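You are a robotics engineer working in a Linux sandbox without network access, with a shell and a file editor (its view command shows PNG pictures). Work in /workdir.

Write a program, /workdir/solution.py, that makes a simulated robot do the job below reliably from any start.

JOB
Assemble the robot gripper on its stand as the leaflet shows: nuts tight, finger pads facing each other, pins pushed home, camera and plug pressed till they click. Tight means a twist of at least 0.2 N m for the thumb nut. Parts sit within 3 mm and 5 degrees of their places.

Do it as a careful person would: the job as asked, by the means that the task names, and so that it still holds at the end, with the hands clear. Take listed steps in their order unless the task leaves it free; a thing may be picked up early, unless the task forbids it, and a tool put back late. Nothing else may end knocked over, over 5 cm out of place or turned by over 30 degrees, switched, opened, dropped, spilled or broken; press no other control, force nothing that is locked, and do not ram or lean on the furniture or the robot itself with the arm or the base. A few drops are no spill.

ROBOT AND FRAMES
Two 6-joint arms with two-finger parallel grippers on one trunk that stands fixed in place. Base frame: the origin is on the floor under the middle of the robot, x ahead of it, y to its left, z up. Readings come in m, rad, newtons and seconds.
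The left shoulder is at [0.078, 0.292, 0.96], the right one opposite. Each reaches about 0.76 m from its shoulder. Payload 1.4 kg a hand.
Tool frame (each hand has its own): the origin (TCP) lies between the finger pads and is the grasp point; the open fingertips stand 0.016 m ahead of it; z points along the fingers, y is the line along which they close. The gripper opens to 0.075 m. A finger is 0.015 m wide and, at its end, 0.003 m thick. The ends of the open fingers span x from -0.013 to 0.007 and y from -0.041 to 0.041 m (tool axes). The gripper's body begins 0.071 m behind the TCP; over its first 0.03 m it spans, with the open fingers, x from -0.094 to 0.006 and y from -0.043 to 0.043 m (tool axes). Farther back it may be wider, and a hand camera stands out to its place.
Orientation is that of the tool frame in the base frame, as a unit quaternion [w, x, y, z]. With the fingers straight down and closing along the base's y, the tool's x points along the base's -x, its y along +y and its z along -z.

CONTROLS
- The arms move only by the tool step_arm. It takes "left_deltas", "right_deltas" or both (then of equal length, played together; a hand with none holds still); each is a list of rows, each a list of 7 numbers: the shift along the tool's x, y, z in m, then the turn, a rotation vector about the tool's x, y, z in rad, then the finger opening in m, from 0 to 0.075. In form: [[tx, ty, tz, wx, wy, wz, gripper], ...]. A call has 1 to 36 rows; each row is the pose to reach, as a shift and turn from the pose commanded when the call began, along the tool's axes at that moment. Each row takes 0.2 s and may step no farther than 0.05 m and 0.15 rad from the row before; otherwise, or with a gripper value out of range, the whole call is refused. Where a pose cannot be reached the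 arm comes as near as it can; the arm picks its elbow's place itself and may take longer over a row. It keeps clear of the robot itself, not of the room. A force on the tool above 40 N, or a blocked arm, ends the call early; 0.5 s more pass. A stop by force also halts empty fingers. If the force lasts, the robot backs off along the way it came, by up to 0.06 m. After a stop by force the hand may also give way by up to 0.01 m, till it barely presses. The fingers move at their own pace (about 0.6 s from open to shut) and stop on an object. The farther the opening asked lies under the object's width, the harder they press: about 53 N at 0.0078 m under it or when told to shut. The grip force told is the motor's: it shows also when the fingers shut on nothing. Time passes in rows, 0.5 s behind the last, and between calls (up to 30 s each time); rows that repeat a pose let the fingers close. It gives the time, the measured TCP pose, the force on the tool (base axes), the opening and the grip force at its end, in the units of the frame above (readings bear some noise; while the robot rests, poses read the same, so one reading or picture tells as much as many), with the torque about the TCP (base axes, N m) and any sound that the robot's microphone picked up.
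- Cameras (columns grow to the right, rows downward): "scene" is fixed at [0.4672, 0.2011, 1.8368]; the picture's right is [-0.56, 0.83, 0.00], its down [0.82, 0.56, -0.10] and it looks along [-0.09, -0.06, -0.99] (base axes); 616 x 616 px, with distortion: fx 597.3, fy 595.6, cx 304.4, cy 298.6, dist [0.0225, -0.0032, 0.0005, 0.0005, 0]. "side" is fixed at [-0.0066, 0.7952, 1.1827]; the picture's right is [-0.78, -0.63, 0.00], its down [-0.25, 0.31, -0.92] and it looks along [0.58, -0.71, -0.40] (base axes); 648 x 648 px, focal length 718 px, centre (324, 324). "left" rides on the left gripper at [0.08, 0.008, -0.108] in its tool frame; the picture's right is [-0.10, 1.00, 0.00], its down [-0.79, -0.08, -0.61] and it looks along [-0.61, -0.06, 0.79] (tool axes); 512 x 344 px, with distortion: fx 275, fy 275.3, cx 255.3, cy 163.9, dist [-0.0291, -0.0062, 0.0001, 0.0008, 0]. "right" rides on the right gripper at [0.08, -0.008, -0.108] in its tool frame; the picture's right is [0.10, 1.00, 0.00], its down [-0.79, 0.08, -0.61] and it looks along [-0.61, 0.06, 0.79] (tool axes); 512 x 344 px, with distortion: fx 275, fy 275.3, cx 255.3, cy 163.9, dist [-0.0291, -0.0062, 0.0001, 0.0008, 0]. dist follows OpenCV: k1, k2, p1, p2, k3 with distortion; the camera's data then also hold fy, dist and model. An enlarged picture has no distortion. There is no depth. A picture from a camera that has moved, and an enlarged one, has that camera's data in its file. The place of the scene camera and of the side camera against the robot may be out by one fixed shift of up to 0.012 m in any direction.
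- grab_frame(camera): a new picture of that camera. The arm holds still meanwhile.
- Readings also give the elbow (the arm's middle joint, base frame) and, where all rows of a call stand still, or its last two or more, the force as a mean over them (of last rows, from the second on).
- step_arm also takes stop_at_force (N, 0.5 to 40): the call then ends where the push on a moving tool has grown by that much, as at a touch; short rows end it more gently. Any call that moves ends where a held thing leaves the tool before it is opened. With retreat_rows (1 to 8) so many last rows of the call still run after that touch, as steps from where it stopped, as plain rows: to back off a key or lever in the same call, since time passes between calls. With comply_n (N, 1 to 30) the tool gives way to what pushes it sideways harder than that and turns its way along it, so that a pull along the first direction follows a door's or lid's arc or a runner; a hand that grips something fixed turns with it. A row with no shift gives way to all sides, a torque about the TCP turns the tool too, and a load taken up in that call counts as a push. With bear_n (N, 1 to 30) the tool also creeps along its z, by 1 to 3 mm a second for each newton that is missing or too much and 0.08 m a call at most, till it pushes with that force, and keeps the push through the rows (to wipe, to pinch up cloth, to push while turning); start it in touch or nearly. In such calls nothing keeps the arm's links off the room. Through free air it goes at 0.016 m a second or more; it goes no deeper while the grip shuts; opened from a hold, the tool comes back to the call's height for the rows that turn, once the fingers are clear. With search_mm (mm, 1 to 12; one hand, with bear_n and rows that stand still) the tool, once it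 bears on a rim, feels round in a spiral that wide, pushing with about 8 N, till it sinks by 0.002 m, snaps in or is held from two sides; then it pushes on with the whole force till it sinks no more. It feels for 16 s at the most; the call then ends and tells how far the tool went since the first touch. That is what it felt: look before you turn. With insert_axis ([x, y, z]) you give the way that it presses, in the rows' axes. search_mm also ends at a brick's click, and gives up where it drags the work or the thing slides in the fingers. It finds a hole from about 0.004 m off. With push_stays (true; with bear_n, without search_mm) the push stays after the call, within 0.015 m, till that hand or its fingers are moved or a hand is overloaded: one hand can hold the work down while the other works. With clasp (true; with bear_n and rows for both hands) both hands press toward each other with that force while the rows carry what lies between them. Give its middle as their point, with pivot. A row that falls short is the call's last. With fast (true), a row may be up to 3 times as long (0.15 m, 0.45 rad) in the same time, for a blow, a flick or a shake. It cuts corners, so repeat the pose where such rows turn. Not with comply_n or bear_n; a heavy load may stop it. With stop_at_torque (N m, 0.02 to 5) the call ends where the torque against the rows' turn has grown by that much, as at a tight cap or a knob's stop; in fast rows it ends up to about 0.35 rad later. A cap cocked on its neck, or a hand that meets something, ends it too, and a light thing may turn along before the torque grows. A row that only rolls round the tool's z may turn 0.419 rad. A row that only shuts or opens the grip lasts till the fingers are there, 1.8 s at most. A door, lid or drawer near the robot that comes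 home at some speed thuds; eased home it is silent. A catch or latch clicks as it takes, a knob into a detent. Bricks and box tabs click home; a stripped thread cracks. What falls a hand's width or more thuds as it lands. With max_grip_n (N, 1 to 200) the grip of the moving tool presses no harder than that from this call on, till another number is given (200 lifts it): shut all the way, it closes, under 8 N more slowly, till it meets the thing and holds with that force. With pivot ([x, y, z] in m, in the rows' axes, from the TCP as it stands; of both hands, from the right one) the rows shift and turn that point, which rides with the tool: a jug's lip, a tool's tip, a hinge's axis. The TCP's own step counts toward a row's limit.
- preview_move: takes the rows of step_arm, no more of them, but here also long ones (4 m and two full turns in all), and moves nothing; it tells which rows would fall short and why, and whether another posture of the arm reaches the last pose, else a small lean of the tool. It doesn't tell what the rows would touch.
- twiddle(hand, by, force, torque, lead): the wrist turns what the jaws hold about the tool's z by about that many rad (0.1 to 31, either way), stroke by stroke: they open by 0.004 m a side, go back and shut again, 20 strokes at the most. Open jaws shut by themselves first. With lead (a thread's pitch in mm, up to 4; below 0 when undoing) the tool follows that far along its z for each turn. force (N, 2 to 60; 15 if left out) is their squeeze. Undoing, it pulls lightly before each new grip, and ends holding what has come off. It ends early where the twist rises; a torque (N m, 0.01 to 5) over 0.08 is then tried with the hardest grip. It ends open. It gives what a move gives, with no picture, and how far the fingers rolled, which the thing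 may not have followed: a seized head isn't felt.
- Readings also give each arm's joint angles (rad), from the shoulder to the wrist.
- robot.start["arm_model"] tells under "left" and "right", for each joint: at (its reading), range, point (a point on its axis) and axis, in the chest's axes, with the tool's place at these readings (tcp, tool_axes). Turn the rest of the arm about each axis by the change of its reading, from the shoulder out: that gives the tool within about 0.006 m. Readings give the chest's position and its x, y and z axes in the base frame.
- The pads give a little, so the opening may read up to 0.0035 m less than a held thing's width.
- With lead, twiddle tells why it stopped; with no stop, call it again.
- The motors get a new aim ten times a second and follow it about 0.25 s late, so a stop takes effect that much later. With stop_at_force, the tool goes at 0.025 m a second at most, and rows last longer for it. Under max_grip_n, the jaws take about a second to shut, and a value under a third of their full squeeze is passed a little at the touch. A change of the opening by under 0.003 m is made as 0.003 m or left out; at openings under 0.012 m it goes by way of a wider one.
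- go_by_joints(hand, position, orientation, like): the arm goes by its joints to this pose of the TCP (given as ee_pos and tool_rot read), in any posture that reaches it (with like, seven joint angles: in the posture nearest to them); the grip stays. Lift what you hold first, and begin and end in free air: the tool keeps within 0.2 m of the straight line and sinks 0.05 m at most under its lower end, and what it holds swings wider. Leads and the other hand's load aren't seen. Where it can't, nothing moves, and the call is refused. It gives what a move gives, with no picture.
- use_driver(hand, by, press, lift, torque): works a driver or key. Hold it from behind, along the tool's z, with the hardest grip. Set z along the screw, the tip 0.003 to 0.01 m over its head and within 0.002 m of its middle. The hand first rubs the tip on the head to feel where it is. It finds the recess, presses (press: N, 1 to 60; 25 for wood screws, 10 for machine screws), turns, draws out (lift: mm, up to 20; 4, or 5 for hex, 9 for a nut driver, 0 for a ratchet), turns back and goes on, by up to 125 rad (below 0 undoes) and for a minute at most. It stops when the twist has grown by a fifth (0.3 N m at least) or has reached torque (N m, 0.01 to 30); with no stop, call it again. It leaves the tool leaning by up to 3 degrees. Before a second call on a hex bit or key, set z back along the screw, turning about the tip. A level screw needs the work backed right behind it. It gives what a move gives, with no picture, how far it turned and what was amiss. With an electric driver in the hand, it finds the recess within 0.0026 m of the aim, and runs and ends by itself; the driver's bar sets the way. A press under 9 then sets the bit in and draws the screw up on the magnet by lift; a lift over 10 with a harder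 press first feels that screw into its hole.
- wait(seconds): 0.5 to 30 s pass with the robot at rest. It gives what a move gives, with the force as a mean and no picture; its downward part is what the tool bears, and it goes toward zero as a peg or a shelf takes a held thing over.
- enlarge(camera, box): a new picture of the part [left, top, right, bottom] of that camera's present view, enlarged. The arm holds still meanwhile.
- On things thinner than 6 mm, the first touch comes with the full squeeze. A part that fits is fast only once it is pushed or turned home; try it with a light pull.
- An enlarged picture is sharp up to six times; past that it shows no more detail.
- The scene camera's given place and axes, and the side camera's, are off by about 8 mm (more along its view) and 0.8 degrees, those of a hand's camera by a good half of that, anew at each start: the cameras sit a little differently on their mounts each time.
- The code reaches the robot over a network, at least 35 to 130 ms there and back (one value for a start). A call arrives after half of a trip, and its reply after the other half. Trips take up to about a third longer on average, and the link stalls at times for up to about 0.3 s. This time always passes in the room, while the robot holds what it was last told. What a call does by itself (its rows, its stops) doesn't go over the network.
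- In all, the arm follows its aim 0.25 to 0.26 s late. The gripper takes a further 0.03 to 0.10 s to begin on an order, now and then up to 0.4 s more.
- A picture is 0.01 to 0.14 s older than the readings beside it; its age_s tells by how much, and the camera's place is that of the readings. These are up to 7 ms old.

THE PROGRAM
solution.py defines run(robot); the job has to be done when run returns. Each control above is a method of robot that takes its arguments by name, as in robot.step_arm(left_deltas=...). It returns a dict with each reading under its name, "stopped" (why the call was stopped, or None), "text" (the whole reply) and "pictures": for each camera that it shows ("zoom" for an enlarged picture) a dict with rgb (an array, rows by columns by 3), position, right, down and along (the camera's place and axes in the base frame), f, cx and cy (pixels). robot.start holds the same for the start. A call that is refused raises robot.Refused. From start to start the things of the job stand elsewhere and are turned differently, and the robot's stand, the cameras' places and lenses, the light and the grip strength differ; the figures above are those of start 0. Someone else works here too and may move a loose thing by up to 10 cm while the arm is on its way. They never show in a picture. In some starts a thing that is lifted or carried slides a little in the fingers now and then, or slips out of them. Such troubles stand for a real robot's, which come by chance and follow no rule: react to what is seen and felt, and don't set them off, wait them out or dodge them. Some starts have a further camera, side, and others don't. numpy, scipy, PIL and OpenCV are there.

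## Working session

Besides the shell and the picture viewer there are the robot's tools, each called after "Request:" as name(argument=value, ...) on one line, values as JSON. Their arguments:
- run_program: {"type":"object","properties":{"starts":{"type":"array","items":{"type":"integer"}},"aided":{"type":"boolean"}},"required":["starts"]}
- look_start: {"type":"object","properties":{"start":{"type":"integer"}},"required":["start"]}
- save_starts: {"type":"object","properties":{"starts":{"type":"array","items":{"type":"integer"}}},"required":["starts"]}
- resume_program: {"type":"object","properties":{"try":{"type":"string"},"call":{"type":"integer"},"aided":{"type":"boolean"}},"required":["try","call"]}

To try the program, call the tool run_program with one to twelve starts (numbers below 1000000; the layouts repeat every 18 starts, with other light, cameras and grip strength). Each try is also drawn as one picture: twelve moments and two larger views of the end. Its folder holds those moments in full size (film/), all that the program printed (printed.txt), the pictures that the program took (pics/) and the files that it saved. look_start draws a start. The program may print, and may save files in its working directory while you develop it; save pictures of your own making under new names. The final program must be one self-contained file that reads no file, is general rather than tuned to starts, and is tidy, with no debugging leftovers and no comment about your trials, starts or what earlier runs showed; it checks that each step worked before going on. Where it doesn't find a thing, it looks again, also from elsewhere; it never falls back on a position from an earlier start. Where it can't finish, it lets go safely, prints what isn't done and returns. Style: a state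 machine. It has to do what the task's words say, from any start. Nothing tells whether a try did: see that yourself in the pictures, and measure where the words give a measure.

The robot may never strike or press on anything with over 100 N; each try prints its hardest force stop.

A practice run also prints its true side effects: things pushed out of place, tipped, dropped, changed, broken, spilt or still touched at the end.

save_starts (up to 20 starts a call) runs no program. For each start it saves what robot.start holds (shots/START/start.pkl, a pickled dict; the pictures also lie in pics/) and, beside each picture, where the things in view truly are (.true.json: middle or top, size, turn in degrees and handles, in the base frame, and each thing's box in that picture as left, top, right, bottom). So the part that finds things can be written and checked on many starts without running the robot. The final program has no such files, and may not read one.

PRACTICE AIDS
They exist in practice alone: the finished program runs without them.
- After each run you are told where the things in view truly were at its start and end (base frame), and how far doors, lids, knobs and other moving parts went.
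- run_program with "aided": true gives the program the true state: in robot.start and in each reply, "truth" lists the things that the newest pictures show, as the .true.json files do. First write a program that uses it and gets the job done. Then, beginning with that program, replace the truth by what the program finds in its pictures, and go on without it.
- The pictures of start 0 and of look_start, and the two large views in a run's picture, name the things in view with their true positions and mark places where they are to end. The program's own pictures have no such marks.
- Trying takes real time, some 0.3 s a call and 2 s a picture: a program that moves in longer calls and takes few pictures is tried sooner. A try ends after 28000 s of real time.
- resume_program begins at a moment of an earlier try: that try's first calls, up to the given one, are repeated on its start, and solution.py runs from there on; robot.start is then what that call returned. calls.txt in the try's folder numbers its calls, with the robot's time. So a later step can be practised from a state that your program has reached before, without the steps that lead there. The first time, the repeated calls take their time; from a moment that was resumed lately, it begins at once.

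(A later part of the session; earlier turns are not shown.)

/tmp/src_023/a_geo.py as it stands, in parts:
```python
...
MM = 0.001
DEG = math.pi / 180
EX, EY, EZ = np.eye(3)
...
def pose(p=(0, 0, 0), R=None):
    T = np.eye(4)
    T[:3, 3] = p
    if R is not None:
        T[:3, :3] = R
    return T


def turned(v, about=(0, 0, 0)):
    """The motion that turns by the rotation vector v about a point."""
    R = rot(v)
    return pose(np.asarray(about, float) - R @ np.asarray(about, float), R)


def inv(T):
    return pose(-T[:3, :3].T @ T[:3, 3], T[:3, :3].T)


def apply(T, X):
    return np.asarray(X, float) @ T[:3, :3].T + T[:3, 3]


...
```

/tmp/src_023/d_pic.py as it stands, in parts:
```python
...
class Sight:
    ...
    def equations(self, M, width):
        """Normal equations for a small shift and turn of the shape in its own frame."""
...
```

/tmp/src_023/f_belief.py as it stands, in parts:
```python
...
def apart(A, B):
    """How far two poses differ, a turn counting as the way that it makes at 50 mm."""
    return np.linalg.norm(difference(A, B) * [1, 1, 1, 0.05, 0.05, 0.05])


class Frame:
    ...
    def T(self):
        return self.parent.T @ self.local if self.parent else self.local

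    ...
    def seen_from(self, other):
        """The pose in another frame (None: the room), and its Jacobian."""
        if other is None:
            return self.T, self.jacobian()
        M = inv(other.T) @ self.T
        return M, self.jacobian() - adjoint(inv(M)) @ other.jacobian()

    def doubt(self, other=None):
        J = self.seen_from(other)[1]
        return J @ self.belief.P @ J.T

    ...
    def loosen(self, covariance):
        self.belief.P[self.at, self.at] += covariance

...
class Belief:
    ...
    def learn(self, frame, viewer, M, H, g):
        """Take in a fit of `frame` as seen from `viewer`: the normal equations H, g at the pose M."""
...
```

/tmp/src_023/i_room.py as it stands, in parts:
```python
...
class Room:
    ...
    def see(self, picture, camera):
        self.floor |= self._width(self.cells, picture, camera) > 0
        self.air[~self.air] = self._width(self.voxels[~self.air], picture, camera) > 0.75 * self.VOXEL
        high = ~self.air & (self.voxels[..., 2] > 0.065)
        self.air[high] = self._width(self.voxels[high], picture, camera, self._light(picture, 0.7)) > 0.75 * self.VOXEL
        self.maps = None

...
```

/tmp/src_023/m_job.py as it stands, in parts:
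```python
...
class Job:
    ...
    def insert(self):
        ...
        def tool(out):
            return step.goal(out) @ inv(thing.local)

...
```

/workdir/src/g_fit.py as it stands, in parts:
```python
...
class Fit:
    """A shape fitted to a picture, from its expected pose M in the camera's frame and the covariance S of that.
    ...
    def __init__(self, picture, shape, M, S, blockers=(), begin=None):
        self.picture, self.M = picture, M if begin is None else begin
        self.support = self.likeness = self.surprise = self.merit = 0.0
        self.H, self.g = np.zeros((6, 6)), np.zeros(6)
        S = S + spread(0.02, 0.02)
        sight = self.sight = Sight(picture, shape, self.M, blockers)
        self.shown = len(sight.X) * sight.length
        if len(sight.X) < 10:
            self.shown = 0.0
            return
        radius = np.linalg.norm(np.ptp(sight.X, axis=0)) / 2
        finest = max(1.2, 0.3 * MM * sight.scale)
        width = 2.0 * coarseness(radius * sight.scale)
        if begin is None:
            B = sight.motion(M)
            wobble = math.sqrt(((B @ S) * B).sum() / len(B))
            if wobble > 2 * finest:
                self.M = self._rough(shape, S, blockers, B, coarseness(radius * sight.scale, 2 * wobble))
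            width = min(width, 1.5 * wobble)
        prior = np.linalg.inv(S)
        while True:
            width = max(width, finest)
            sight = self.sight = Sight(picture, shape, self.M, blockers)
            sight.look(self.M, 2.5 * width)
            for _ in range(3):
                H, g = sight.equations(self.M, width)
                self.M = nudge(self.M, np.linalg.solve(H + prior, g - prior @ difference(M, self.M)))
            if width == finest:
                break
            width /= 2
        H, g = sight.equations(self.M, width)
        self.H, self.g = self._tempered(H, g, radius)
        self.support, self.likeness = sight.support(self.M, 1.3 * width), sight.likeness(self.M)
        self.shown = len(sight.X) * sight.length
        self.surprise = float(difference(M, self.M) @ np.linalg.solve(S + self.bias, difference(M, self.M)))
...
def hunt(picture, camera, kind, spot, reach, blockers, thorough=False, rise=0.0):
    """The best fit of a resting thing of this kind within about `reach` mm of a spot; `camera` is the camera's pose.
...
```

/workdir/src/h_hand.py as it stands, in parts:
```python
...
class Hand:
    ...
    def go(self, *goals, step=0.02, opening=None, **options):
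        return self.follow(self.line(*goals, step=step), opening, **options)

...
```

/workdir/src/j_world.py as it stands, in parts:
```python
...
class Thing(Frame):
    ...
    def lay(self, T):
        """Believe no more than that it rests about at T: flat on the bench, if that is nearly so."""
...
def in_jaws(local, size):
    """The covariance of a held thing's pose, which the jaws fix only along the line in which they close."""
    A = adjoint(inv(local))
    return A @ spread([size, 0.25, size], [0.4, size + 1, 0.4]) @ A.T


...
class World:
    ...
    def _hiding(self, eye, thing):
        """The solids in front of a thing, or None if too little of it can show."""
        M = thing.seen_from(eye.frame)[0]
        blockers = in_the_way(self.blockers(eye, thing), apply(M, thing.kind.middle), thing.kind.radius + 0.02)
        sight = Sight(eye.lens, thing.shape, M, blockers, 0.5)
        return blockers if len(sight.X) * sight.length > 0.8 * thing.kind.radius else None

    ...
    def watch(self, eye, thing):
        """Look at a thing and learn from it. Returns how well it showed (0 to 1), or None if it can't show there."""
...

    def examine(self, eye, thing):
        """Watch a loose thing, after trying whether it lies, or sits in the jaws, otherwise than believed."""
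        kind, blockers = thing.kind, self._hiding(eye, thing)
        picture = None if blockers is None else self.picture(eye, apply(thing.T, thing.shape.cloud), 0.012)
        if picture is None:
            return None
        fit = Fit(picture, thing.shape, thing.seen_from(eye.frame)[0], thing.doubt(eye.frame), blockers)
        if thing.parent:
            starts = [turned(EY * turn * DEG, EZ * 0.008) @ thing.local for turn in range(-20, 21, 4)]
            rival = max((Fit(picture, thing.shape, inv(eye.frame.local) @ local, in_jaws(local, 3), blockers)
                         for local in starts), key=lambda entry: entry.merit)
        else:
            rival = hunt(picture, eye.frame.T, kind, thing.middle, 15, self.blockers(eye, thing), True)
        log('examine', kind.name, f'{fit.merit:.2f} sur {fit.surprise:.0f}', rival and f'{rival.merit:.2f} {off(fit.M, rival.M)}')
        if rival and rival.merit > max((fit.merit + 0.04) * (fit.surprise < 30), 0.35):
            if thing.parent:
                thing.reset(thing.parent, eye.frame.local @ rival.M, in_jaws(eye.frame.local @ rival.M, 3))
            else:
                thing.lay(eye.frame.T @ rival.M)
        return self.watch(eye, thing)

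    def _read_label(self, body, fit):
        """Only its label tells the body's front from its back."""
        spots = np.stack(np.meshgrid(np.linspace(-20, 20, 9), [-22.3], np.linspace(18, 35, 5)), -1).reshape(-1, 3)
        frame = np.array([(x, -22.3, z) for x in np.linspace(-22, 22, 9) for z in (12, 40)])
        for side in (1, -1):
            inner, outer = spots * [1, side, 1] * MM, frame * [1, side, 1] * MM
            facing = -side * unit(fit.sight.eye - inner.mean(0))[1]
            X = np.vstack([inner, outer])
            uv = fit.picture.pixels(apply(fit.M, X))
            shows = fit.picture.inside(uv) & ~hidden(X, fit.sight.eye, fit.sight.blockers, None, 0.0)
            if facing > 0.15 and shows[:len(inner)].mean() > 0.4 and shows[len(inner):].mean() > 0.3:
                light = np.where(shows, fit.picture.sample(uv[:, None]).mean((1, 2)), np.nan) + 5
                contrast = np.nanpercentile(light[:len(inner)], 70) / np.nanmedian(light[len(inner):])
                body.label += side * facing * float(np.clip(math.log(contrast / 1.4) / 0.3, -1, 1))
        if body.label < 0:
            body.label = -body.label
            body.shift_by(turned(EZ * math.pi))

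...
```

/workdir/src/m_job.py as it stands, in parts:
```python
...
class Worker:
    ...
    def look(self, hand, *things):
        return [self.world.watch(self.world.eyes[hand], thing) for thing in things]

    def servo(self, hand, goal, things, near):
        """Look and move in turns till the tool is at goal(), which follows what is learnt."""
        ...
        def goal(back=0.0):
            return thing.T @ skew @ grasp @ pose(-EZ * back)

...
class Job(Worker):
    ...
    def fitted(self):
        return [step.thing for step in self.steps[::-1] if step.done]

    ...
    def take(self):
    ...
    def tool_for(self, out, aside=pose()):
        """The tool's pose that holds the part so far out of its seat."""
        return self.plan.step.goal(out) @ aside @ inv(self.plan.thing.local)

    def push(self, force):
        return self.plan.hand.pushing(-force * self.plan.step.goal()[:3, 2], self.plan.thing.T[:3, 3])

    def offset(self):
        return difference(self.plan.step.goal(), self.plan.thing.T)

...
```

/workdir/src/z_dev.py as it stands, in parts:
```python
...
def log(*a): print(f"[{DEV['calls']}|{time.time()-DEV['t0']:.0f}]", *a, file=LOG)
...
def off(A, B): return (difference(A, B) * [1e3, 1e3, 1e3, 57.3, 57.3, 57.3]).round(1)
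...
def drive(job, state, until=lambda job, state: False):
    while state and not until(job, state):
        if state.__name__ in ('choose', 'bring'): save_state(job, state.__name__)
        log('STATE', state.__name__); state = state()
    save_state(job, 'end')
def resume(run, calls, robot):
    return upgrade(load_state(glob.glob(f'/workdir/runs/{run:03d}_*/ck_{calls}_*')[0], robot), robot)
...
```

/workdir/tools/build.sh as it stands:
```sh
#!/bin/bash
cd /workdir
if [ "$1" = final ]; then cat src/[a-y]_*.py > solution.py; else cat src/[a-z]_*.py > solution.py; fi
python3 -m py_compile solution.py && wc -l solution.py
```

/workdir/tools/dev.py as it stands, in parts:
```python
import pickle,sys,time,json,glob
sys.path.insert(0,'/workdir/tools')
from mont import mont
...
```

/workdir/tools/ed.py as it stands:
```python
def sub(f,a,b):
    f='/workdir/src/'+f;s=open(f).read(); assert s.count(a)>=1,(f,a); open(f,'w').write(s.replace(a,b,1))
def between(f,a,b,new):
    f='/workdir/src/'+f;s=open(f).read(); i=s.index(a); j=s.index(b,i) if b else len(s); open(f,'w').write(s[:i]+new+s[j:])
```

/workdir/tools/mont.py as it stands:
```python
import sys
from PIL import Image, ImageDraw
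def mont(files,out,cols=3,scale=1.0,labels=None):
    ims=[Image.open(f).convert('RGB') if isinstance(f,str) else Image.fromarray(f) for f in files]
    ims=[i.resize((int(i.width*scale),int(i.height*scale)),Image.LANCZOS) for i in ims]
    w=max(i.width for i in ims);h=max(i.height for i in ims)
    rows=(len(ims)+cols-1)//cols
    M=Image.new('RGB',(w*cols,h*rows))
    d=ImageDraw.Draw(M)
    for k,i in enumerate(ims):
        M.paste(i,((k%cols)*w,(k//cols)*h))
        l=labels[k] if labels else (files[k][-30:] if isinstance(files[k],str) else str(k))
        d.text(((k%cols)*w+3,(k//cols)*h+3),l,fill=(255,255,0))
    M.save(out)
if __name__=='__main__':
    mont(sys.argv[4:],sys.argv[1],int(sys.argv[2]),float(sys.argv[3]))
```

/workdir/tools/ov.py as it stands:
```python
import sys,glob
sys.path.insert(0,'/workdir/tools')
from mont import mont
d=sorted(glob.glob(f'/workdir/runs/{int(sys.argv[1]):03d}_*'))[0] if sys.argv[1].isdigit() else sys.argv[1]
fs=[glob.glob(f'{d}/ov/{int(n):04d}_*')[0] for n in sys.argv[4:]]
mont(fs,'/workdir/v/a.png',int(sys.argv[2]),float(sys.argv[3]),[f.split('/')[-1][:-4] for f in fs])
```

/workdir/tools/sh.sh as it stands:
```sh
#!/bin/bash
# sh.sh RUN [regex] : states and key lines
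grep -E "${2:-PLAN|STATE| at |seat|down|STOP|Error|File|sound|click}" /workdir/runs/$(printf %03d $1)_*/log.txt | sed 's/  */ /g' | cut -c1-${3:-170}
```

View /workdir/start0/pics/000_side.png

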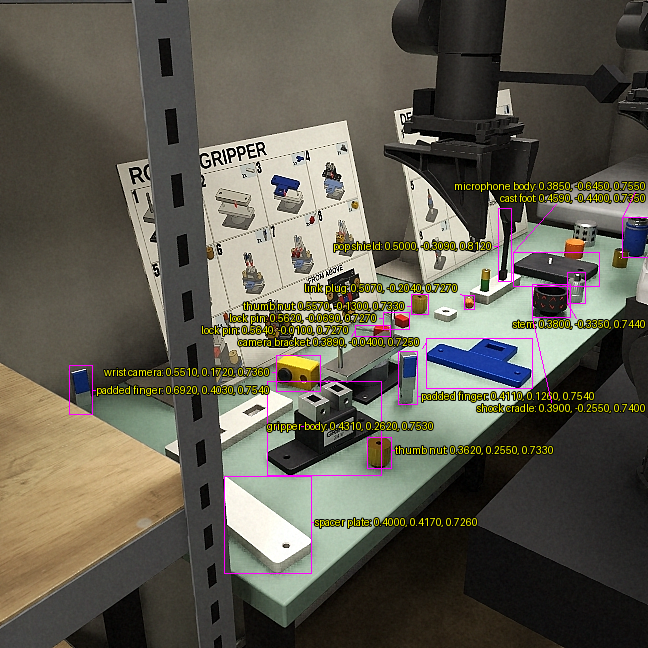

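```bash
cd /workdir; sed 's/  */ /g' runs/025_start0/log.txt | awk -F'[][|]' '$2>=575 && $2<=662' | cut -c1-175 | head -130
```

```text
[575|2] STATE choose
[576|4] fit#1 scene tray3 sup 0.73 like 1.00 shown 662 sur 2 z5.8 d [ 0.1 -0.1 -0. 0.1 0. 0.1] sd 0.5 0.2
[577|4] fit#2 scene pin6 sup 0.80 like 0.88 shown 145 sur 0 z5.9 d [ 0. 0. 0. -0. 0. -0.1] sd 0.6 0.5
[577|4] fit#3 scene pin7 sup 0.71 like 0.95 shown 145 sur 1 z5.9 d [ 0.1 0.1 0. 0. -0. -0.1] sd 0.5 0.6
[578|5] fit#4 scene plug12 sup 0.68 like 0.71 shown 108 sur 0 z5.9 d [-0. -0.2 0. -0. -0. -0. ] sd 0.7 0.7
[578|5] STATE find
[578|5] route 3 0.5
[579|8] mv l 14 [-239.2 -67.3 -4.4 18.1 -28.4 73.2 75. ] F [5.8, 0.8, 1.7] M [0.0, 0.05, 0.05] o 75.0 0.1 
[581|9] examine padded finger 0.54 sur 1 0.54 [-0.2 -0. -0.4 0.3 -0.2 -2.1]
[581|9] fit#5 left finger14 sup 0.58 like 0.87 shown 314 sur 1 z3.9 d [ 0.3 -0.4 0.3 0. 0. -0.2] sd 1.3 0.6
[581|9] STATE choose
[582|11] fit#6 scene tray3 sup 0.70 like 1.00 shown 528 sur 0 z5.8 d [-0. -0. -0.1 0.1 -0. 0.1] sd 0.5 0.2
[583|11] fit#7 scene camera5 sup 0.69 like 0.81 shown 203 sur 5 z5.9 d [ 0.2 -0. 0.5 -0.3 0.1 -0. ] sd 0.7 0.5
[584|12] fit#8 scene pin6 sup 0.78 like 0.88 shown 145 sur 0 z5.9 d [ 0. 0. 0. -0. 0. -0.1] sd 0.5 0.5
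[584|12] fit#9 scene pin7 sup 0.72 like 0.95 shown 145 sur 0 z5.9 d [ 0.1 0. 0. 0. -0. -0.1] sd 0.5 0.6
[585|13] fit#10 scene plug12 sup 0.67 like 0.72 shown 108 sur 0 z5.9 d [-0. -0.1 -0. -0. -0. -0. ] sd 0.6 0.7
[586|13] fit#11 scene finger14 sup 0.52 like 0.89 shown 246 sur 0 z6.0 d [-0. -0. -0. -0.1 -0. -0.1] sd 0.7 0.5
[586|14] PLAN padded finger left 14.1 True take [ 0.639 0.116 -0.761] leave [-0.009 -0.641 -0.767] [0.483 0.093 0.83 ]
[586|14] STATE take
[586|14] route 2 0.3
[587|16] mv l 3 [-27.8 15.4 111.3 2.3 -10.9 5.3 25. ] F [0.7, -0.2, 1.7] M [0.0, 0.1, 0.04] o 25.0 0.1 
[589|17] fit#12 left jaws sup 0.81 like 0.00 shown 258 sur 0 z2.3 d [ 0. 0. 0. 0. -0. 0.] sd 0.1 0.1
[590|18] examine padded finger 0.56 sur 1 0.57 [-0.3 0. -0.4 0.3 -0.2 -1.3]
[590|18] fit#13 left finger14 sup 0.64 like 0.80 shown 315 sur 1 z2.5 d [-0.2 0.3 -0.3 0.1 0.1 -0.1] sd 1.0 0.5
[591|19] mv l 3 [ 3.2 1.9 54.6 0.2 0.6 -0.3 25. ] F [-10.6, -1.7, 0.8] M [0.03, -0.07, 0.01] o 25.0 0.1 
[592|20] fit#14 left finger14 sup 0.64 like 0.81 shown 317 sur 5 z2.4 d [ 0.7 -0.1 -1. 0.1 0. -0.1] sd 0.9 0.4
[592|20] servo [ 2.2 0.8 -0. 0.3 0.5 -0. ]
[593|21] mv l 4 [ 3.2 2.3 30.3 0.3 0.5 -0.1 25. ] F [8.3, 1.2, -1.5] M [0.01, 0.04, 0.01] o 25.0 0.0 
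[594|21] fit#15 left finger14 sup 0.60 like 0.81 shown 294 sur 5 z2.1 d [ 0.1 -0. 1.2 0. -0. -0.1] sd 0.8 0.4
[594|21] servo [-0.1 -0.3 1.9 0. -0.2 0.3]
[595|21] mv l 1 [-1.7 -6.4 2.2 0.3 -0.6 0.7 25. ] F [-2.3, -0.6, -0.1] M [0.02, -0.04, -0.02] o 25.0 0.0 
[596|22] fit#16 left finger14 sup 0.64 like 0.80 shown 313 sur 2 z2.1 d [ 0.2 -0.3 -0.5 -0. -0. 0.1] sd 0.5 0.4
[596|22] servo [ 0.4 0.5 0.6 -0.2 0.1 0.1]
[597|23] mv l 3 [-0.2 0.2 -0.3 -0. -0. -0.1 0. ] F [0.83, -0.01, -0.02] M [0.0, -0.03, -0.01] o 16.9 53.0 
[598|25] mv l 5 [-29.3 0.3 -30.5 0. -0.4 -0. 0. ] F [3.9, 0.8, -1.8] M [0.0, 0.04, -0.02] o 16.9 52.8 
[598|25] STATE carry
[599|25] examine padded finger 0.63 sur 7 0.67 [ 0.3 -0. 0.3 0. 0.6 -0.1]
[600|26] fit#17 left finger14 sup 0.74 like 0.92 shown 219 sur 0 z1.5 d [ 0. -0.1 0.1 -0.1 0.2 0.1] sd 6.0 4.0
[600|26] STATE bring
[600|27] route 4 1.1
[601|33] mv l 21 [ 106.8 -288.3 -249.6 65. -1.6 75.7 0. ] F [3.3, -1.1, 1.9] M [0.0, 0.08, -0.02] o 16.8 53.0 
[602|34] examine padded finger 0.64 sur 1 0.69 [ 1.9 -0.1 0.2 -0.1 -1.4 -0. ]
[603|35] fit#18 left finger14 sup 0.74 like 0.83 shown 190 sur 0 z1.5 d [ 1.1 -0.1 0. -0.1 -1. -0.1] sd 6.0 4.0
[604|36] fit#19 left finger13 sup 0.76 like 0.55 shown 143 sur 0 z3.4 d [-0.2 -0.1 0.2 0. 0. 0.2] sd 1.0 0.6
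[604|36] STATE enter
[605|37] mv l 2 [11.3 -0.2 3. -0.5 -2.1 -0.7 0. ] F [8.1, -2.6, 0.8] M [0.1, 0.01, 0.01] o 16.8 53.1 
[606|37] fit#20 left finger13 sup 0.79 like 0.38 shown 140 sur 3 z2.7 d [-0.3 1.3 1.3 0.2 0. 0.3] sd 0.7 0.5
[606|37] fit#21 left body2 sup 0.78 like 0.88 shown 96 sur 0 z2.7 d [-0.1 0. 0.2 -0. -0. -0. ] sd 0.6 0.2
[607|38] fit#22 left finger14 sup 0.78 like 0.88 shown 103 sur 0 z2.0 d [-0.1 -0. -0.1 -0. -0. 0.1] sd 0.8 0.8
[607|38] fit#23 left body2 sup 0.70 like 0.76 shown 98 sur 1 z2.7 d [ 0. -0.1 0. -0. -0. -0. ] sd 0.5 0.2
[607|38] servo [-2.1 2.5 1.1 -0.1 -0. 0.2]
[608|39] mv l 1 [ 0.6 -1.5 7.1 0.9 0.5 -0.4 0. ] F [-2.4, 0.3, 0.5] M [0.0, 0.01, 0.02] o 16.8 52.8 
[609|39] mv l 1 [-1.7 0.2 0.6 0.1 -0.4 0.4 0. ] F [-1.5, 0.1, -0.1] M [0.04, -0.02, -0.02] o 16.8 53.1 
[610|40] mv l 1 [ 0.6 0.5 -0.1 -0.1 0.3 -0.3 0. ] F [-3.1, 0.5, -1.2] M [-0.05, -0.02, 0.0] o 16.8 52.9 
[611|41] mv l 1 [-0.1 0.4 0. -0. 0.1 0. 0. ] F [-2.0, 0.5, -0.8] M [-0.02, -0.04, 0.0] o 16.8 52.6 
[612|42] fit#24 left finger14 sup 0.76 like 0.88 shown 105 sur 0 z2.0 d [-0.1 0. 0.1 0. 0.2 -0. ] sd 0.6 0.7
[613|42] fit#25 left body2 sup 0.73 like 0.99 shown 88 sur 1 z2.6 d [ 0. -0.2 -0. -0. 0. -0. ] sd 0.5 0.2
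[613|42] servo [-0.5 1.5 0.3 0. 0.2 0.2]
[614|43] mv l 1 [-0.3 0.4 0.3 0. 0.2 0.4 0. ] F [-1.8, 1.0, -1.3] M [-0.05, -0.03, 0.02] o 16.8 52.9 
[615|44] mv l 1 [-0.1 -0.6 0.2 0. 0. -0.5 0. ] F [-0.3, 0.5, 0.0] M [-0.01, -0.02, 0.0] o 16.8 52.8 
[616|44] fit#26 left finger14 sup 0.78 like 0.88 shown 126 sur 0 z2.0 d [-0.1 0.1 0. 0. 0.1 0. ] sd 0.6 0.6
[617|45] fit#27 left body2 sup 0.64 like 0.89 shown 92 sur 1 z2.6 d [ 0. 0.2 -0.1 -0. 0. 0. ] sd 0.5 0.2
[617|45] servo [ 0.1 0.1 0.6 0. 0.3 -0.2]
[618|48] mv l 6 [ 7.5 -0.8 8.9 0. 0.1 -0. 0. ] F [2.0, 0.3, 3.9] M [0.13, 0.05, 0.0] o 16.8 52.8 
[619|50] mv l 1 [ 5.8 -2.3 3.2 0.6 0.8 -0.4 0. ] F [-3.3, 1.6, 3.4] M [-0.03, 0.05, 0.02] o 16.8 53.2 
[619|50] at 0 [-0.5 0.2 18. -0.3 0.3 0.2]
[620|53] mv l 6 [-8.5 2.5 -2.9 -0.6 -0.8 0.4 0. ] F [-0.5, 0.8, 2.1] M [0.08, 0.06, -0.01] o 16.8 52.9 
[620|53] at 1 [-2.9 0. 18.8 -0.6 0.4 0.1]
[621|57] mv l 6 [ 2.6 2.3 -9.3 -0.8 -0.5 0.4 0. ] F [2.2, -1.5, 0.7] M [0.02, 0.05, -0.01] o 16.9 54.0 
[621|57] at 2 [-0.4 -2.3 18.9 -0.5 0.8 0.1]
[622|60] mv l 6 [-3.1 -2.3 9.8 0.8 0.5 -0.4 0. ] F [-1.7, 1.6, 0.9] M [0.0, -0.01, 0.02] o 16.9 53.2 
[622|60] at 3 [-4.6 -1. 18.7 -0.5 0.5 0.2]
[623|63] mv l 6 [ 3.8 2.1 -10.3 -0.8 -0.5 0.4 0. ] F [5.2, -1.0, 1.9] M [0.04, 0.06, 0.0] o 16.9 53.1 
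[623|63] at 4 [-0.2 -3.1 19.4 -0.7 0.9 0.3]
[624|68] mv l 6 [-4.3 -2.2 10.9 0.8 0.5 -0.4 0. ] F [-7.5, 3.0, -1.5] M [-0.02, -0.04, -0.05] o 16.9 52.7 
[624|68] at 5 [-5.6 0.3 18.2 -0.5 0.6 -0.1]
[625|71] mv l 6 [ 5. 2. -11.3 -0.8 -0.5 0.4 0. ] F [0.2, -1.2, 0.6] M [0.05, -0.01, 0.03] o 16.8 52.7 
[626|72] mv l 1 [-9.4 -1.8 0.8 0.8 0.5 -0.4 0. ] F [-0.9, 0.0, -1.5] M [-0.04, -0.04, -0.01] o 16.8 53.3 
[627|73] examine padded finger 0.73 sur 0 0.81 [ 10.2 -0. -1.1 -0.1 -14.2 -0. ]
[628|73] fit#28 left finger14 sup 0.82 like 1.00 shown 94 sur 0 z1.5 d [ 0.3 0.1 -0. 0. -0.4 0.1] sd 6.1 4.0
[629|74] fit#29 left finger13 sup 0.84 like 0.39 shown 136 sur 0 z2.7 d [-0.2 0.1 0.1 -0. 0. 0.1] sd 0.8 0.5
[629|74] fit#30 left body2 sup 0.82 like 0.89 shown 84 sur 0 z2.7 d [-0.2 -0. 0.1 -0. 0. -0. ] sd 0.5 0.2
[629|74] fit#31 left finger14 sup 0.82 like 1.00 shown 93 sur 0 z1.7 d [-0.4 -0. -0. -0. 0.2 0. ] sd 2.4 2.3
[629|74] fit#32 left body2 sup 0.83 like 0.89 shown 84 sur 0 z2.7 d [-0.1 -0. 0.1 -0. -0. -0. ] sd 0.4 0.2
[629|74] servo [ 3.1 1.9 -6.6 0.1 -14.6 0.4]
[630|75] mv l 3 [ 2.2 2.5 -13.6 -1.3 -15. 1.1 0. ] F [-5.2, -1.4, -1.3] M [0.06, -0.04, 0.04] o 16.8 52.7 
[631|76] mv l 1 [ 1.5 -2.5 7. 1.1 0. -0.4 0. ] F [-3.0, 0.4, 0.0] M [0.04, -0.01, 0.0] o 16.8 53.4 
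[632|77] fit#33 left finger14 sup 0.55 like 1.00 shown 69 sur 0 z1.8 d [-0. -0.1 0. -0.1 0.1 0.1] sd 1.8 1.8
[632|77] servo [ 0.9 0.9 0.3 -0. 0.3 0. ]
[633|77] mv l 1 [ 1.5 0.5 -0. -0. 0.6 -0. 0. ] F [-6.9, 1.4, -1.1] M [0.0, 0.04, -0.05] o 16.8 53.0 
[634|78] fit#34 left finger14 sup 0.50 like 1.00 shown 124 sur 1 z1.8 d [ 0.4 -0.4 -0. -0.3 -0.2 0.1] sd 1.7 1.7
[634|78] servo [ 0.3 0.8 -0.8 0. -0.1 0. ]
[635|79] mv l 1 [ 1.3 1.6 -3.5 -0.2 -0.4 -0.4 0. ] F [3.6, -0.3, 1.1] M [0.06, 0.08, -0.01] o 16.8 53.0 
[636|80] mv l 1 [-5.4 -2.8 -0.7 0.1 -0.1 0.1 0. ] F [3.2, -0.3, -0.4] M [-0.03, -0.03, 0.02] o 16.8 53.0 
[637|82] mv l 6 [14.4 1.2 7.2 0. 0.1 -0.6 0. ] F [1.2, 0.1, 2.0] M [0.08, 0.07, 0.04] o 16.8 52.8 
[638|83] mv l 1 [ 3.2 -0.6 -2.2 -0.3 1.2 -0.2 0. ] F [-1.7, 0.1, 2.6] M [0.06, 0.01, 0.01] o 16.8 53.0 
[638|83] at 0 [-0.1 0.2 15.7 -0. 0.1 0. ]
[638|83] STATE press
[639|86] mv l 4 [ 6.6 -1. 11.9 0.6 -0.9 0.5 0. ] F [-1.7, 0.4, 0.6] M [0.0, 0.04, 0.02] o 16.8 52.9 
[639|86] at [-4.2 -1.1 4.1 -0.3 0.9 -0.1]
[640|87] mv l 1 [15.1 -3.3 -0.4 0.3 2. -1.8 0. ] F [4.4, -2.1, 0.1] M [-0.06, 0.03, 0.04] o 16.8 53.4 
[640|87] at 3 [-4.5 -1.2 0.7 -0.6 1.1 -0.2]
[641|89] mv l 1 [11.6 -3.2 2.7 0.5 1.9 -1.4 0. ] F [4.6, -1.6, 1.8] M [-0.1, 0.03, -0.01] o 16.8 52.8 
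[641|89] at 5 [-4.5 2. -3.7 0.3 0.6 -0.5]
[642|90] mv l 1 [ 7.4 -2.3 -0.4 0. 1.8 -0.7 0. ] F [0.0, -2.7, 3.9] M [-0.15, -0.04, 0.04] o 16.8 52.9 
[642|90] at 8 [-4.1 1.7 -4.4 0.2 0.4 -0.7]
[643|93] mv l 4 [-29.6 5.3 0.5 -0.1 -5.8 3.5 0. ] F [-2.8, 1.0, -0.5] M [-0.06, -0.08, -0.06] o 16.8 53.1 
[644|94] mv l 1 [ -2.5 2.5 -10.1 -1.3 0.7 -0.1 0. ] F [0.0, -2.4, -1.2] M [-0.09, -0.07, 0.03] o 16.8 53.4 
[645|95] fit#35 left finger13 sup 0.64 like 0.78 shown 179 sur 1 z1.6 d [ 0.3 0.6 -0. 0.1 -0. -0.1] sd 0.9 0.4
[645|95] fit#36 left body2 sup 0.16 like 0.77 shown 160 sur 0 z1.6 d [-0.1 -0. -0. -0. 0. -0. ] sd 0.5 0.2
[645|95] at [-6.3 3.1 -1.5 0.4 1. -0.7]
[645|95] STATE release
[646|96] mv l 3 [-7.9 -1.7 5.2 0.8 -1.7 0.8 47.8] F [1.17, -0.12, -0.65] M [0.02, -0.01, 0.02] o 47.8 0.1 
[647|97] mv l 6 [ -3.7 2.7 -43.9 -0.6 -0.3 0.3 47.8] F [-1.1, -0.3, -1.3] M [0.01, -0.06, 0.0] o 47.8 0.0 
[647|97] STATE check
[648|98] fit#37 left finger13 sup 0.72 like 0.59 shown 181 sur 1 z2.4 d [-0.2 0.4 -0.5 0.1 -0. 0.2] sd 0.8 0.4
[648|98] fit#38 left body2 sup 0.75 like 0.97 shown 129 sur 0 z2.4 d [-0.3 0.1 0. 0. 0. 0. ] sd 0.6 0.2
[649|98] fit#39 left finger14 sup 0.57 like 0.00 shown 55 sur 1 z2.2 d [-0. 0.3 -0.3 -0.4 0. -0.1] sd 2.6 1.1
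[649|98] seat [0. 0. 0. 0. 0. 0.] 2.5
[649|99] route 3 0.5
[650|100] mv l 12 [-37.1 -21.1 12.9 -37.5 33. -49.5 75. ] F [-5.1, 2.4, -2.0] M [0.0, -0.06, -0.08] o 74.8 0.1 
[652|102] fit#40 left finger13 sup 0.63 like 0.84 shown 259 sur 3 z3.0 d [-0.4 0.2 -0.3 -0.1 -0.4 0. ] sd 0.9 0.4
[653|102] fit#41 left nut11 sup 0.55 like 0.65 shown 192 sur 4 z5.4 d [ 0.6 -0.4 0.2 -0. 0.2 -0.1] sd 0.8 0.8
[654|103] fit#42 left body2 sup 0.64 like 0.54 shown 610 sur 13 z2.7 d [ 0.7 -0. 0.4 0.1 -0.1 0. ] sd 0.5 0.2
[654|103] fit#43 left bracket1 sup 0.83 like 1.00 shown 82 sur 2 z2.7 d [ 0. 0.3 -0. 0.1 -0. 0.1] sd 0.4 0.2
[655|103] fit#44 left finger14 sup 0.11 like 0.30 shown 196 sur 1 z2.8 d [ 0.1 0. -2.5 -0.2 0.2 0. ] sd 2.6 1.1
[655|103] seat [0. 0. 0. 0. 0. 0.] 2.5
[655|103] route 2 0.3
[656|104] mv l 9 [-13.7 -15.2 8.8 -20.5 1.5 -56.4 75. ] F [-7.0, 5.0, -3.5] M [-0.05, -0.01, -0.03] o 74.8 0.0 
[658|106] fit#45 left finger13 sup 0.40 like 0.74 shown 228 sur 0 z3.3 d [-0.2 -0.1 -0.3 0.1 -0.1 0.1] sd 0.9 0.4
```

```bash
cd /workdir; python3 tools/ov.py 25 3 0.9 17 18 19 26 27 28
```

```text
(no output)
```

View /workdir/v/a.png

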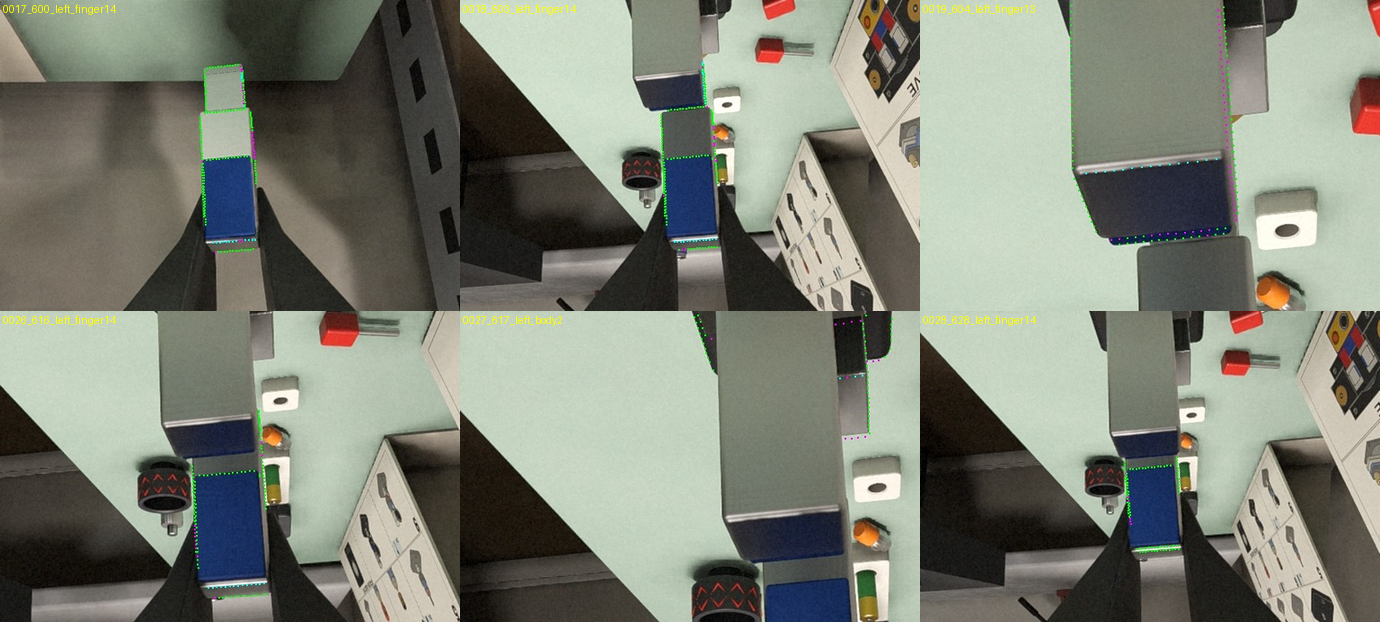

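```bash
cd /workdir; cat > /tmp/e.py <<'EOF'
import sys; sys.path.insert(0,'/workdir/tools')
from ed import *
between('j_world.py','    def examine(self','    def _read_label','''    def examine(self, eye, thing):
        """Watch a loose thing, after trying whether it lies, or sits in the jaws, otherwise than believed."""
        kind, blockers = thing.kind, self._hiding(eye, thing)
        picture = None if blockers is None else self.picture(eye, apply(thing.T, thing.shape.cloud), 0.012)
        if picture is None:
            return None
        if thing is eye.hand.held:
            thing.loosen(in_jaws(thing.local, 0.3))
        fit = Fit(picture, thing.shape, thing.seen_from(eye.frame)[0], thing.doubt(eye.frame), blockers)
        merit = fit.merit * (fit.surprise < 30)
        if thing is eye.hand.held:
            starts = [turned(EY * turn * DEG, EZ * 0.008) @ thing.local for turn in range(-20, 21, 4)]
            rival = max((Fit(picture, thing.shape, inv(eye.frame.local) @ local, in_jaws(local, 3), blockers)
                         for local in starts), key=lambda entry: entry.merit - 6 * apart(entry.M, fit.M))
            if rival.merit > max(merit + 0.12, 0.35):
                thing.loosen(in_jaws(thing.local, 5))
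                self.belief.learn(thing, eye.frame, rival.M, rival.H, rival.g)
        else:
            rival = hunt(picture, eye.frame.T, kind, thing.middle, 15, self.blockers(eye, thing), True)
            if rival and rival.merit > max(merit + 0.07, 0.35):
                thing.lay(eye.frame.T @ rival.M)
        log('examine', kind.name, f'{fit.merit:.2f} sur {fit.surprise:.0f}', rival and f'{rival.merit:.2f} {off(fit.M, rival.M)}')
        return self.watch(eye, thing)

''')
sub('j_world.py',"[0.4, size + 1, 0.4])","[0.3, 1.2 * size, 0.3])")
sub('g_fit.py',"""        H, g = sight.equations(self.M, width)
        self.H, self.g =""","""        if len(sight.X) < 10:
            self.shown = 0.0
            return
        H, g = sight.equations(self.M, width)
        self.H, self.g =""")
EOF
python3 /tmp/e.py; tools/build.sh
cat > exp.py <<'EOF'
job=resume(22,574,robot);w=job.world
w.room.see(w.picture(w.scene),w.scene.frame.T)
drive(job,job.choose, until=lambda j,s: s.__name__=='enter')
step,hand,thing=job.plan.step,job.plan.hand,job.plan.thing
hand.go(job.tool_for(step.depth+4*MM),step=.008)
job.look(hand,*job.fitted())
job.servo(hand, lambda: job.tool_for(step.depth+3*MM),[thing,step.host.thing],0.9*MM)
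def here(): return off(step.goal(),thing.T)
def lift():
    o=job.offset(); a=pose([o[0],o[1],0])
    hand.go(job.tool_for(step.depth+4*MM,a),step=.004,push=0)
def hover(dx,dy):
    a=pose([dx*MM,dy*MM,0])
    for _ in range(2):
        hand.go(job.tool_for(step.depth+3*MM,a))
    return a
ins=[]
for dy in (0,-1.2,1.2,-2.4,2.4):
  for dx in (-2.4,-1.2,0,1.2,2.4):
    a=hover(dx,dy); up=here()
    hand.go(job.tool_for(step.depth-2*MM,a),step=0.002,push=0); t0=here()
    hand.go(job.tool_for(step.depth-2*MM,a),push=job.push(3)); t1=here(); t2=t1
    if t1[2]>15:
        hand.go(job.tool_for(step.depth-2*MM,a),push=job.push(8)); t2=here()
    log('peck',dx,dy,'up',up[:3],'touch',t0[:3],'3N',t1[:3],'8N',t2[:3])
    if t2[2]<15: ins.append(t2[:2])
    lift()
job.look(hand,thing,*job.fitted())
c=np.mean(ins,0) if ins else np.zeros(2)
for dx,dy,mm in ((2.5,0,6),(-2,2,6),(0,-3,6),(2.5,2.5,10),(-2.5,-2.5,10)):
    a=hover(c[0]+dx,c[1]+dy); log('peck search from',here(), 'aim-q', (hand.aim-hand.q).round(4))
    ax=-step.goal()[:3,2]@hand.tool.T[:3,:3]
    t=hand.reply['time']
    r=robot.step_arm(left_deltas=[[0,0,0,0,0,0,0]]*3,bear_n=8,search_mm=mm,insert_axis=[float(v) for v in ax])
    q0=hand.q; hand.take(r); log('peck search',dx,dy,mm,here(),'t',r['time']-t, r['stopped'])
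    r=robot.step_arm(left_deltas=[[0,0,0,0,0,0,0]]*3); hand.take(r); log('peck still',here())
    hand.aim=hand.q+hand.sag
    lift(); log('peck lifted',here())
    hand.go(job.tool_for(step.depth+6*MM)); log('peck lifted',here())
    hand.go(job.tool_for(step.depth+6*MM)); log('peck lifted',here())
    job.look(hand,thing,*job.fitted())
EOF
```

```text
2583 solution.py
```

Request:
resume_program(try="022_start0", call=574)

```text
start 0: the program ran to its end; ended at 997 s after 262 calls; force stops 0; side effects: grip finger1 is still touched; picture: runs/026_start0/film.png
truly, at the start (base frame, m): spacer plate middle [0.4, 0.417, 0.726], turned -7.0 degrees; camera bracket middle [0.389, -0.04, 0.725], turned 3.0 degrees; gripper body middle [0.431, 0.262, 0.753], turned -99.0 degrees; padded finger middle [0.411, 0.126, 0.754], turned 141.0 degrees; lock pin middle [0.564, -0.01, 0.727], turned -71.0 degrees; padded finger middle [0.692, 0.403, 0.754], turned 162.0 degrees; lock pin middle [0.562, -0.069, 0.727], turned -103.0 degrees; thumb nut middle [0.362, 0.255, 0.733], turned -11.0 degrees; thumb nut middle [0.557, -0.13, 0.733], turned 170.0 degrees; wrist camera middle [0.551, 0.172, 0.736], turned -168.0 degrees; link plug middle [0.507, -0.204, 0.727], turned 125.0 degrees; stem middle [0.38, -0.335, 0.744], turned -90.0 degrees; pop shield middle [0.5, -0.309, 0.812], turned -90.0 degrees; cast foot middle [0.459, -0.44, 0.735], turned -90.0 degrees; shock cradle middle [0.39, -0.255, 0.74], turned -90.0 degrees; microphone body middle [0.385, -0.645, 0.755], turned -90.0 degrees
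truly, at the end (base frame, m): spacer plate middle [0.485, 0.11, 0.768], turned 90.0 degrees; camera bracket middle [0.458, 0.11, 0.779], turned -90.0 degrees; gripper body middle [0.485, 0.11, 0.817], turned -90.0 degrees; padded finger middle [0.485, 0.125, 0.864], turned -90.0 degrees; lock pin middle [0.564, -0.01, 0.727], turned -71.0 degrees; padded finger middle [0.485, 0.094, 0.865], turned 89.0 degrees; lock pin middle [0.562, -0.069, 0.727], turned -103.0 degrees; thumb nut middle [0.485, 0.167, 0.805], turned -123.0 degrees; thumb nut middle [0.485, 0.053, 0.805], turned -134.0 degrees; wrist camera middle [0.335, 0.173, 0.736], turned -179.0 degrees; link plug middle [0.507, -0.204, 0.727], turned 125.0 degrees; leaflet middle [0.669, 0.11, 0.867], turned -90.0 degrees; shock cradle middle [0.39, -0.255, 0.74], turned -90.0 degrees; battery middle [0.5, -0.243, 0.749], turned -90.0 degrees; stem middle [0.38, -0.335, 0.744], turned -90.0 degrees; pop shield middle [0.5, -0.309, 0.812], turned -90.0 degrees
```

```bash
cd /workdir; tools/sh.sh 26 "peck|examine|search_mm|Error" 420 | cut -d']' -f2-
```

```text
 examine padded finger 0.53 sur 1 0.52 [-0.3 -0.1 -0.5 0.3 -0.3 -2.1]
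 examine padded finger 0.54 sur 2 0.53 [-0.1 0. -0.3 0.3 -0.3 -1.7]
 examine padded finger 0.57 sur 1 0.58 [-0.2 0.1 -0.2 0.3 -0.2 -0.9]
 examine padded finger 0.59 sur 1 0.59 [-0.1 0. -0.2 0.2 -0.3 -0.3]
 examine padded finger 0.58 sur 2 0.57 [-0.1 -0. -0.2 0.2 -0.3 0.1]
 examine padded finger 0.62 sur 4 0.62 [ 0.1 -0.1 -0. -0.1 -0.2 -0.1]
 examine padded finger 0.59 sur 1 0.69 [ 2.5 -0.3 0.5 -0.1 -1. -0.2]
 peck -2.4 0 up [-2.3 0.3 22.8] touch [-3.2 -0.4 20.3] 3N [-2.5 0.6 18.8] 8N [-1.2 0.7 16.6]
 peck -1.2 0 up [-1.2 0.6 23.2] touch [-2.4 0.1 18.7] 3N [-0.1 0. 15.5] 8N [1.6 1.2 0.8]
 peck 0 0 up [-1.4 -0.3 23.6] touch [-0.1 0.3 18.7] 3N [ 0.3 0.1 13.4] 8N [ 0.3 0.1 13.4]
 peck 1.2 0 up [ 1.3 0.7 23.3] touch [-0.4 0.1 18.8] 3N [ 0.7 -0.1 15.1] 8N [ 1.6 0.5 -0.3]
 peck 2.4 0 up [ 1.1 0.6 22.9] touch [ 1. -0.6 19. ] 3N [ 1.3 0.1 18.2] 8N [ 2.4 -0.3 17.2]
 peck -2.4 -1.2 up [-2.4 -1.8 22.9] touch [-3.4 -2.6 19.2] 3N [-3.8 -1.9 18.2] 8N [-2.3 -2.7 17.5]
 peck -1.2 -1.2 up [-1.4 -0.3 22.1] touch [-2.2 -0.7 18.5] 3N [-0. 0.1 10.1] 8N [-0. 0.1 10.1]
 peck 0 -1.2 up [ 0.3 -0.9 23. ] touch [-0.4 -0.5 16.4] 3N [ 0.9 -0.7 12.8] 8N [ 0.9 -0.7 12.8]
 peck 1.2 -1.2 up [ 0.5 -1.7 22.7] touch [ 0.7 -2.3 18.9] 3N [ 1.2 -2.3 18.9] 8N [ 2.2 -2.1 17.2]
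 peck 2.4 -1.2 up [ 2.4 -1. 22.4] touch [ 1.7 -1.1 19.5] 3N [ 2.1 -1.4 18.6] 8N [ 3.2 -1.2 17.6]
 peck -2.4 1.2 up [-3.2 -0.7 24.1] touch [-2.1 2.3 19.9] 3N [-1.6 2.2 18.9] 8N [-0.9 2.6 17.2]
 peck -1.2 1.2 up [-2. 1.6 21.8] touch [-1.2 2.1 19.4] 3N [-1.2 2.2 18.6] 8N [ 0.2 2. 17.8]
 peck 0 1.2 up [ 0.2 2.6 22.8] touch [ 0. 1.4 19.1] 3N [ 0.2 1.8 18.3] 8N [ 1.4 1.6 17.4]
 peck 1.2 1.2 up [ 0.5 2.1 24.6] touch [ 1.2 1.6 19. ] 3N [ 1.3 1.8 18.1] 8N [ 2.1 2. 17. ]
 peck 2.4 1.2 up [ 3. 3.3 22. ] touch [ 1.4 0.7 19. ] 3N [ 1.6 1. 19. ] 8N [ 3.2 0.5 17.4]
 peck -2.4 -2.4 up [-2.4 -3.6 22.1] touch [-2.9 -2.6 19.6] 3N [-2.4 -2.8 19.2] 8N [-1.7 -2. 17.2]
 peck -1.2 -2.4 up [-1.1 -1. 22.1] touch [-1.9 0.2 18.5] 3N [0.2 0.3 9.6] 8N [0.2 0.3 9.6]
 peck 0 -2.4 up [-1.1 -2.1 22.6] touch [-0.4 -1.7 19. ] 3N [ 0.1 -1.9 18.1] 8N [ 1.2 -1.7 16.7]
 peck 1.2 -2.4 up [ 0.9 -1.6 23.8] touch [ 0.9 -1.5 19.1] 3N [ 2. -1. 15.1] 8N [ 3.8 -0.1 6.3]
 peck 2.4 -2.4 up [ 2.7 -1.2 22. ] touch [ 0.8 -2.9 19.5] 3N [ 0.7 -2.5 19.5] 8N [ 2.9 -2.9 17.3]
 peck -2.4 2.4 up [-2.1 2. 23. ] touch [-4.2 2.5 19.3] 3N [-3.6 2.6 18.5] 8N [-2.5 2.1 17.6]
 peck -1.2 2.4 up [-2.6 4.2 23.3] touch [-1.1 2.3 19.5] 3N [-0.7 2.2 18.6] 8N [-0.8 2.6 17.5]
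 peck 0 2.4 up [ 1. 2.7 23.4] touch [-0.1 1.8 19.3] 3N [ 0.7 2. 18.6] 8N [ 1.6 2.1 17.2]
 peck 1.2 2.4 up [ 1.2 2.3 23.9] touch [ 0.6 2.4 19.7] 3N [ 1.1 2.8 18.5] 8N [ 1.9 3. 17.4]
 peck 2.4 2.4 up [ 1.8 2.2 23.4] touch [ 1.6 2.1 19.7] 3N [ 2. 2.5 18.3] 8N [ 3.1 3. 17. ]
 peck search from [ 2.9 -1. 24.2 -0.4 0.1 0.1] aim-q [ 0.005 0.006 -0.009 0.007 -0.009 -0.003]
 mv l 3 [0. 0. 0. 0. 0. 0. 0.] {'bear_n': 8, 'search_mm': 6, 'insert_axis': [0.6533559657357574, -0.013595980337587263, 0.7569287491938443]} F [-0.43, 1.72, 8.7] M [0.15, 0.12, -0.02] o 17.0 53.1 the left tool went since the first touch: [0.0, -0.0029, -0.0002]
 peck search 2.5 0 6 [-6.5 -6.4 17.3 -5.6 3.9 0. ] t 17.700000000000045 None
 peck still [-6.5 -6.5 17.2 -5.6 3.9 0. ]
 peck lifted [-5.7 -6.3 16.8 -0.3 -0.9 0.2]
 peck lifted [-6.5 -1.5 17.9 -0.4 -0.3 -1.1]
 peck lifted [-5.6 -1.1 18.1 -0.7 0.1 -0.5]
 peck search from [-1.7 5.4 18.5 0.9 -0.1 -0.2] aim-q [-0.016 -0.035 -0.019 0.037 -0.008 0.002]
 mv l 3 [0. 0. 0. 0. 0. 0. 0.] {'bear_n': 8, 'search_mm': 6, 'insert_axis': [0.6514388563324089, 0.0084233846954608, 0.7586543765448117]} F [-0.42, 1.26, 9.27] M [0.14, 0.08, 0.05] o 17.0 53.7 the left tool went since the first touch: [0.0026, -0.0016, 0.0]
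 peck search -2 2 6 [-6.7 5.1 16.6 3. 0.8 1.3] t 17.300000000000068 None
 peck still [-6.6 4.7 16.8 2.8 0.8 1.4]
 peck lifted [-5.8 3.6 17.3 -0.4 -1. -0.2]
 peck lifted [-5.8 3.6 16.8 0.3 -0.1 -0.6]
 peck lifted [-4.5 3.1 17.9 0.2 -0.1 -1. ]
 peck search from [-3.5 2. 18.6 0.9 0.1 -0.6] aim-q [-0.04 -0.05 -0.041 0.06 0.009 -0.008]
 mv l 3 [0. 0. 0. 0. 0. 0. 0.] {'bear_n': 8, 'search_mm': 6, 'insert_axis': [0.6544496411547283, 0.00901672857441493, 0.7560518274551448]} F [-1.04, 0.45, 9.57] M [0.08, 0.05, 0.04] o 17.0 52.7 the left tool went since the first touch: [-0.0017, -0.0021, 0.0002]
 peck search 0 -3 6 [-7.1 -0.7 18.2 -4.5 0. 0.7] t 17.199999999999932 None
 peck still [-7.2 -0.6 18.1 -4.5 0. 0.7]
 peck lifted [-6.8 0.9 17.3 -0.1 -0.2 -0.6]
 peck lifted [-4.6 3.3 18.1 0.1 0.1 -1.2]
 peck lifted [-3. 2.7 18. 0.2 -0.2 -0.7]
 peck search from [ 2. 0.6 18.1 -0.3 -0. -0.1] aim-q [-0.044 -0.061 -0.067 0.086 0.007 0.006]
 mv l 3 [0. 0. 0. 0. 0. 0. 0.] {'bear_n': 8, 'search_mm': 10, 'insert_axis': [0.6522867997364686, -0.013445250085169879, 0.7578529911135172]} F [2.91, -1.5, 4.78] M [-0.03, -0.02, -0.07] o 17.0 53.2 STOP stopped in row 3 (left hand): it sank and bears again, or is held from two sides; the commanded pose is now the measured one the left tool went since the first touch: [0.0002, -0.0006, -0.0187]
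 peck search 2.5 2.5 10 [ 0.7 -1.5 -0.1 -1.1 0.4 -0.1] t 3.3999999999999773 stopped in row 3 (left hand): it sank and bears again, or is held from two sides; the commanded pose is now the measured one
 peck still [ 0.7 -1.4 -0.3 -1.1 0.4 -0.2]
 peck lifted [ 0.6 0.1 19. 0.2 -0. 0.1]
 peck lifted [ 1.7 2.2 23.5 0.3 -0.3 0. ]
 peck lifted [ 0.5 3.6 24. 0.5 -0.2 0. ]
 peck search from [ 0.1 -0.8 20.8 0.4 -0.3 0.4] aim-q [-0.039 -0.055 -0.07 0.059 -0.003 0.001]
 mv l 3 [0. 0. 0. 0. 0. 0. 0.] {'bear_n': 8, 'search_mm': 10, 'insert_axis': [0.648812430184028, -5.470650927507587e-05, 0.7609483737060583]} F [-3.25, 4.11, 8.43] M [0.17, -0.06, 0.02] o 17.0 53.0 the left tool went since the first touch: [0.0017, -0.0002, 0.0001]
 peck search -2.5 -2.5 10 [-3.7 0.3 -2.2 2.7 0.2 0.5] t 19.0 None
 peck still [-3.7 0.3 -2.2 2.7 0.2 0.5]
 peck lifted [-1.6 -0.9 -0.2 0.2 -1.3 -0.3]
 peck lifted [ 0.4 -1.5 -0.2 -0. -1.1 -0.1]
 peck lifted [-0.6 -1.3 1. -0.3 -0.4 -0.6]
```

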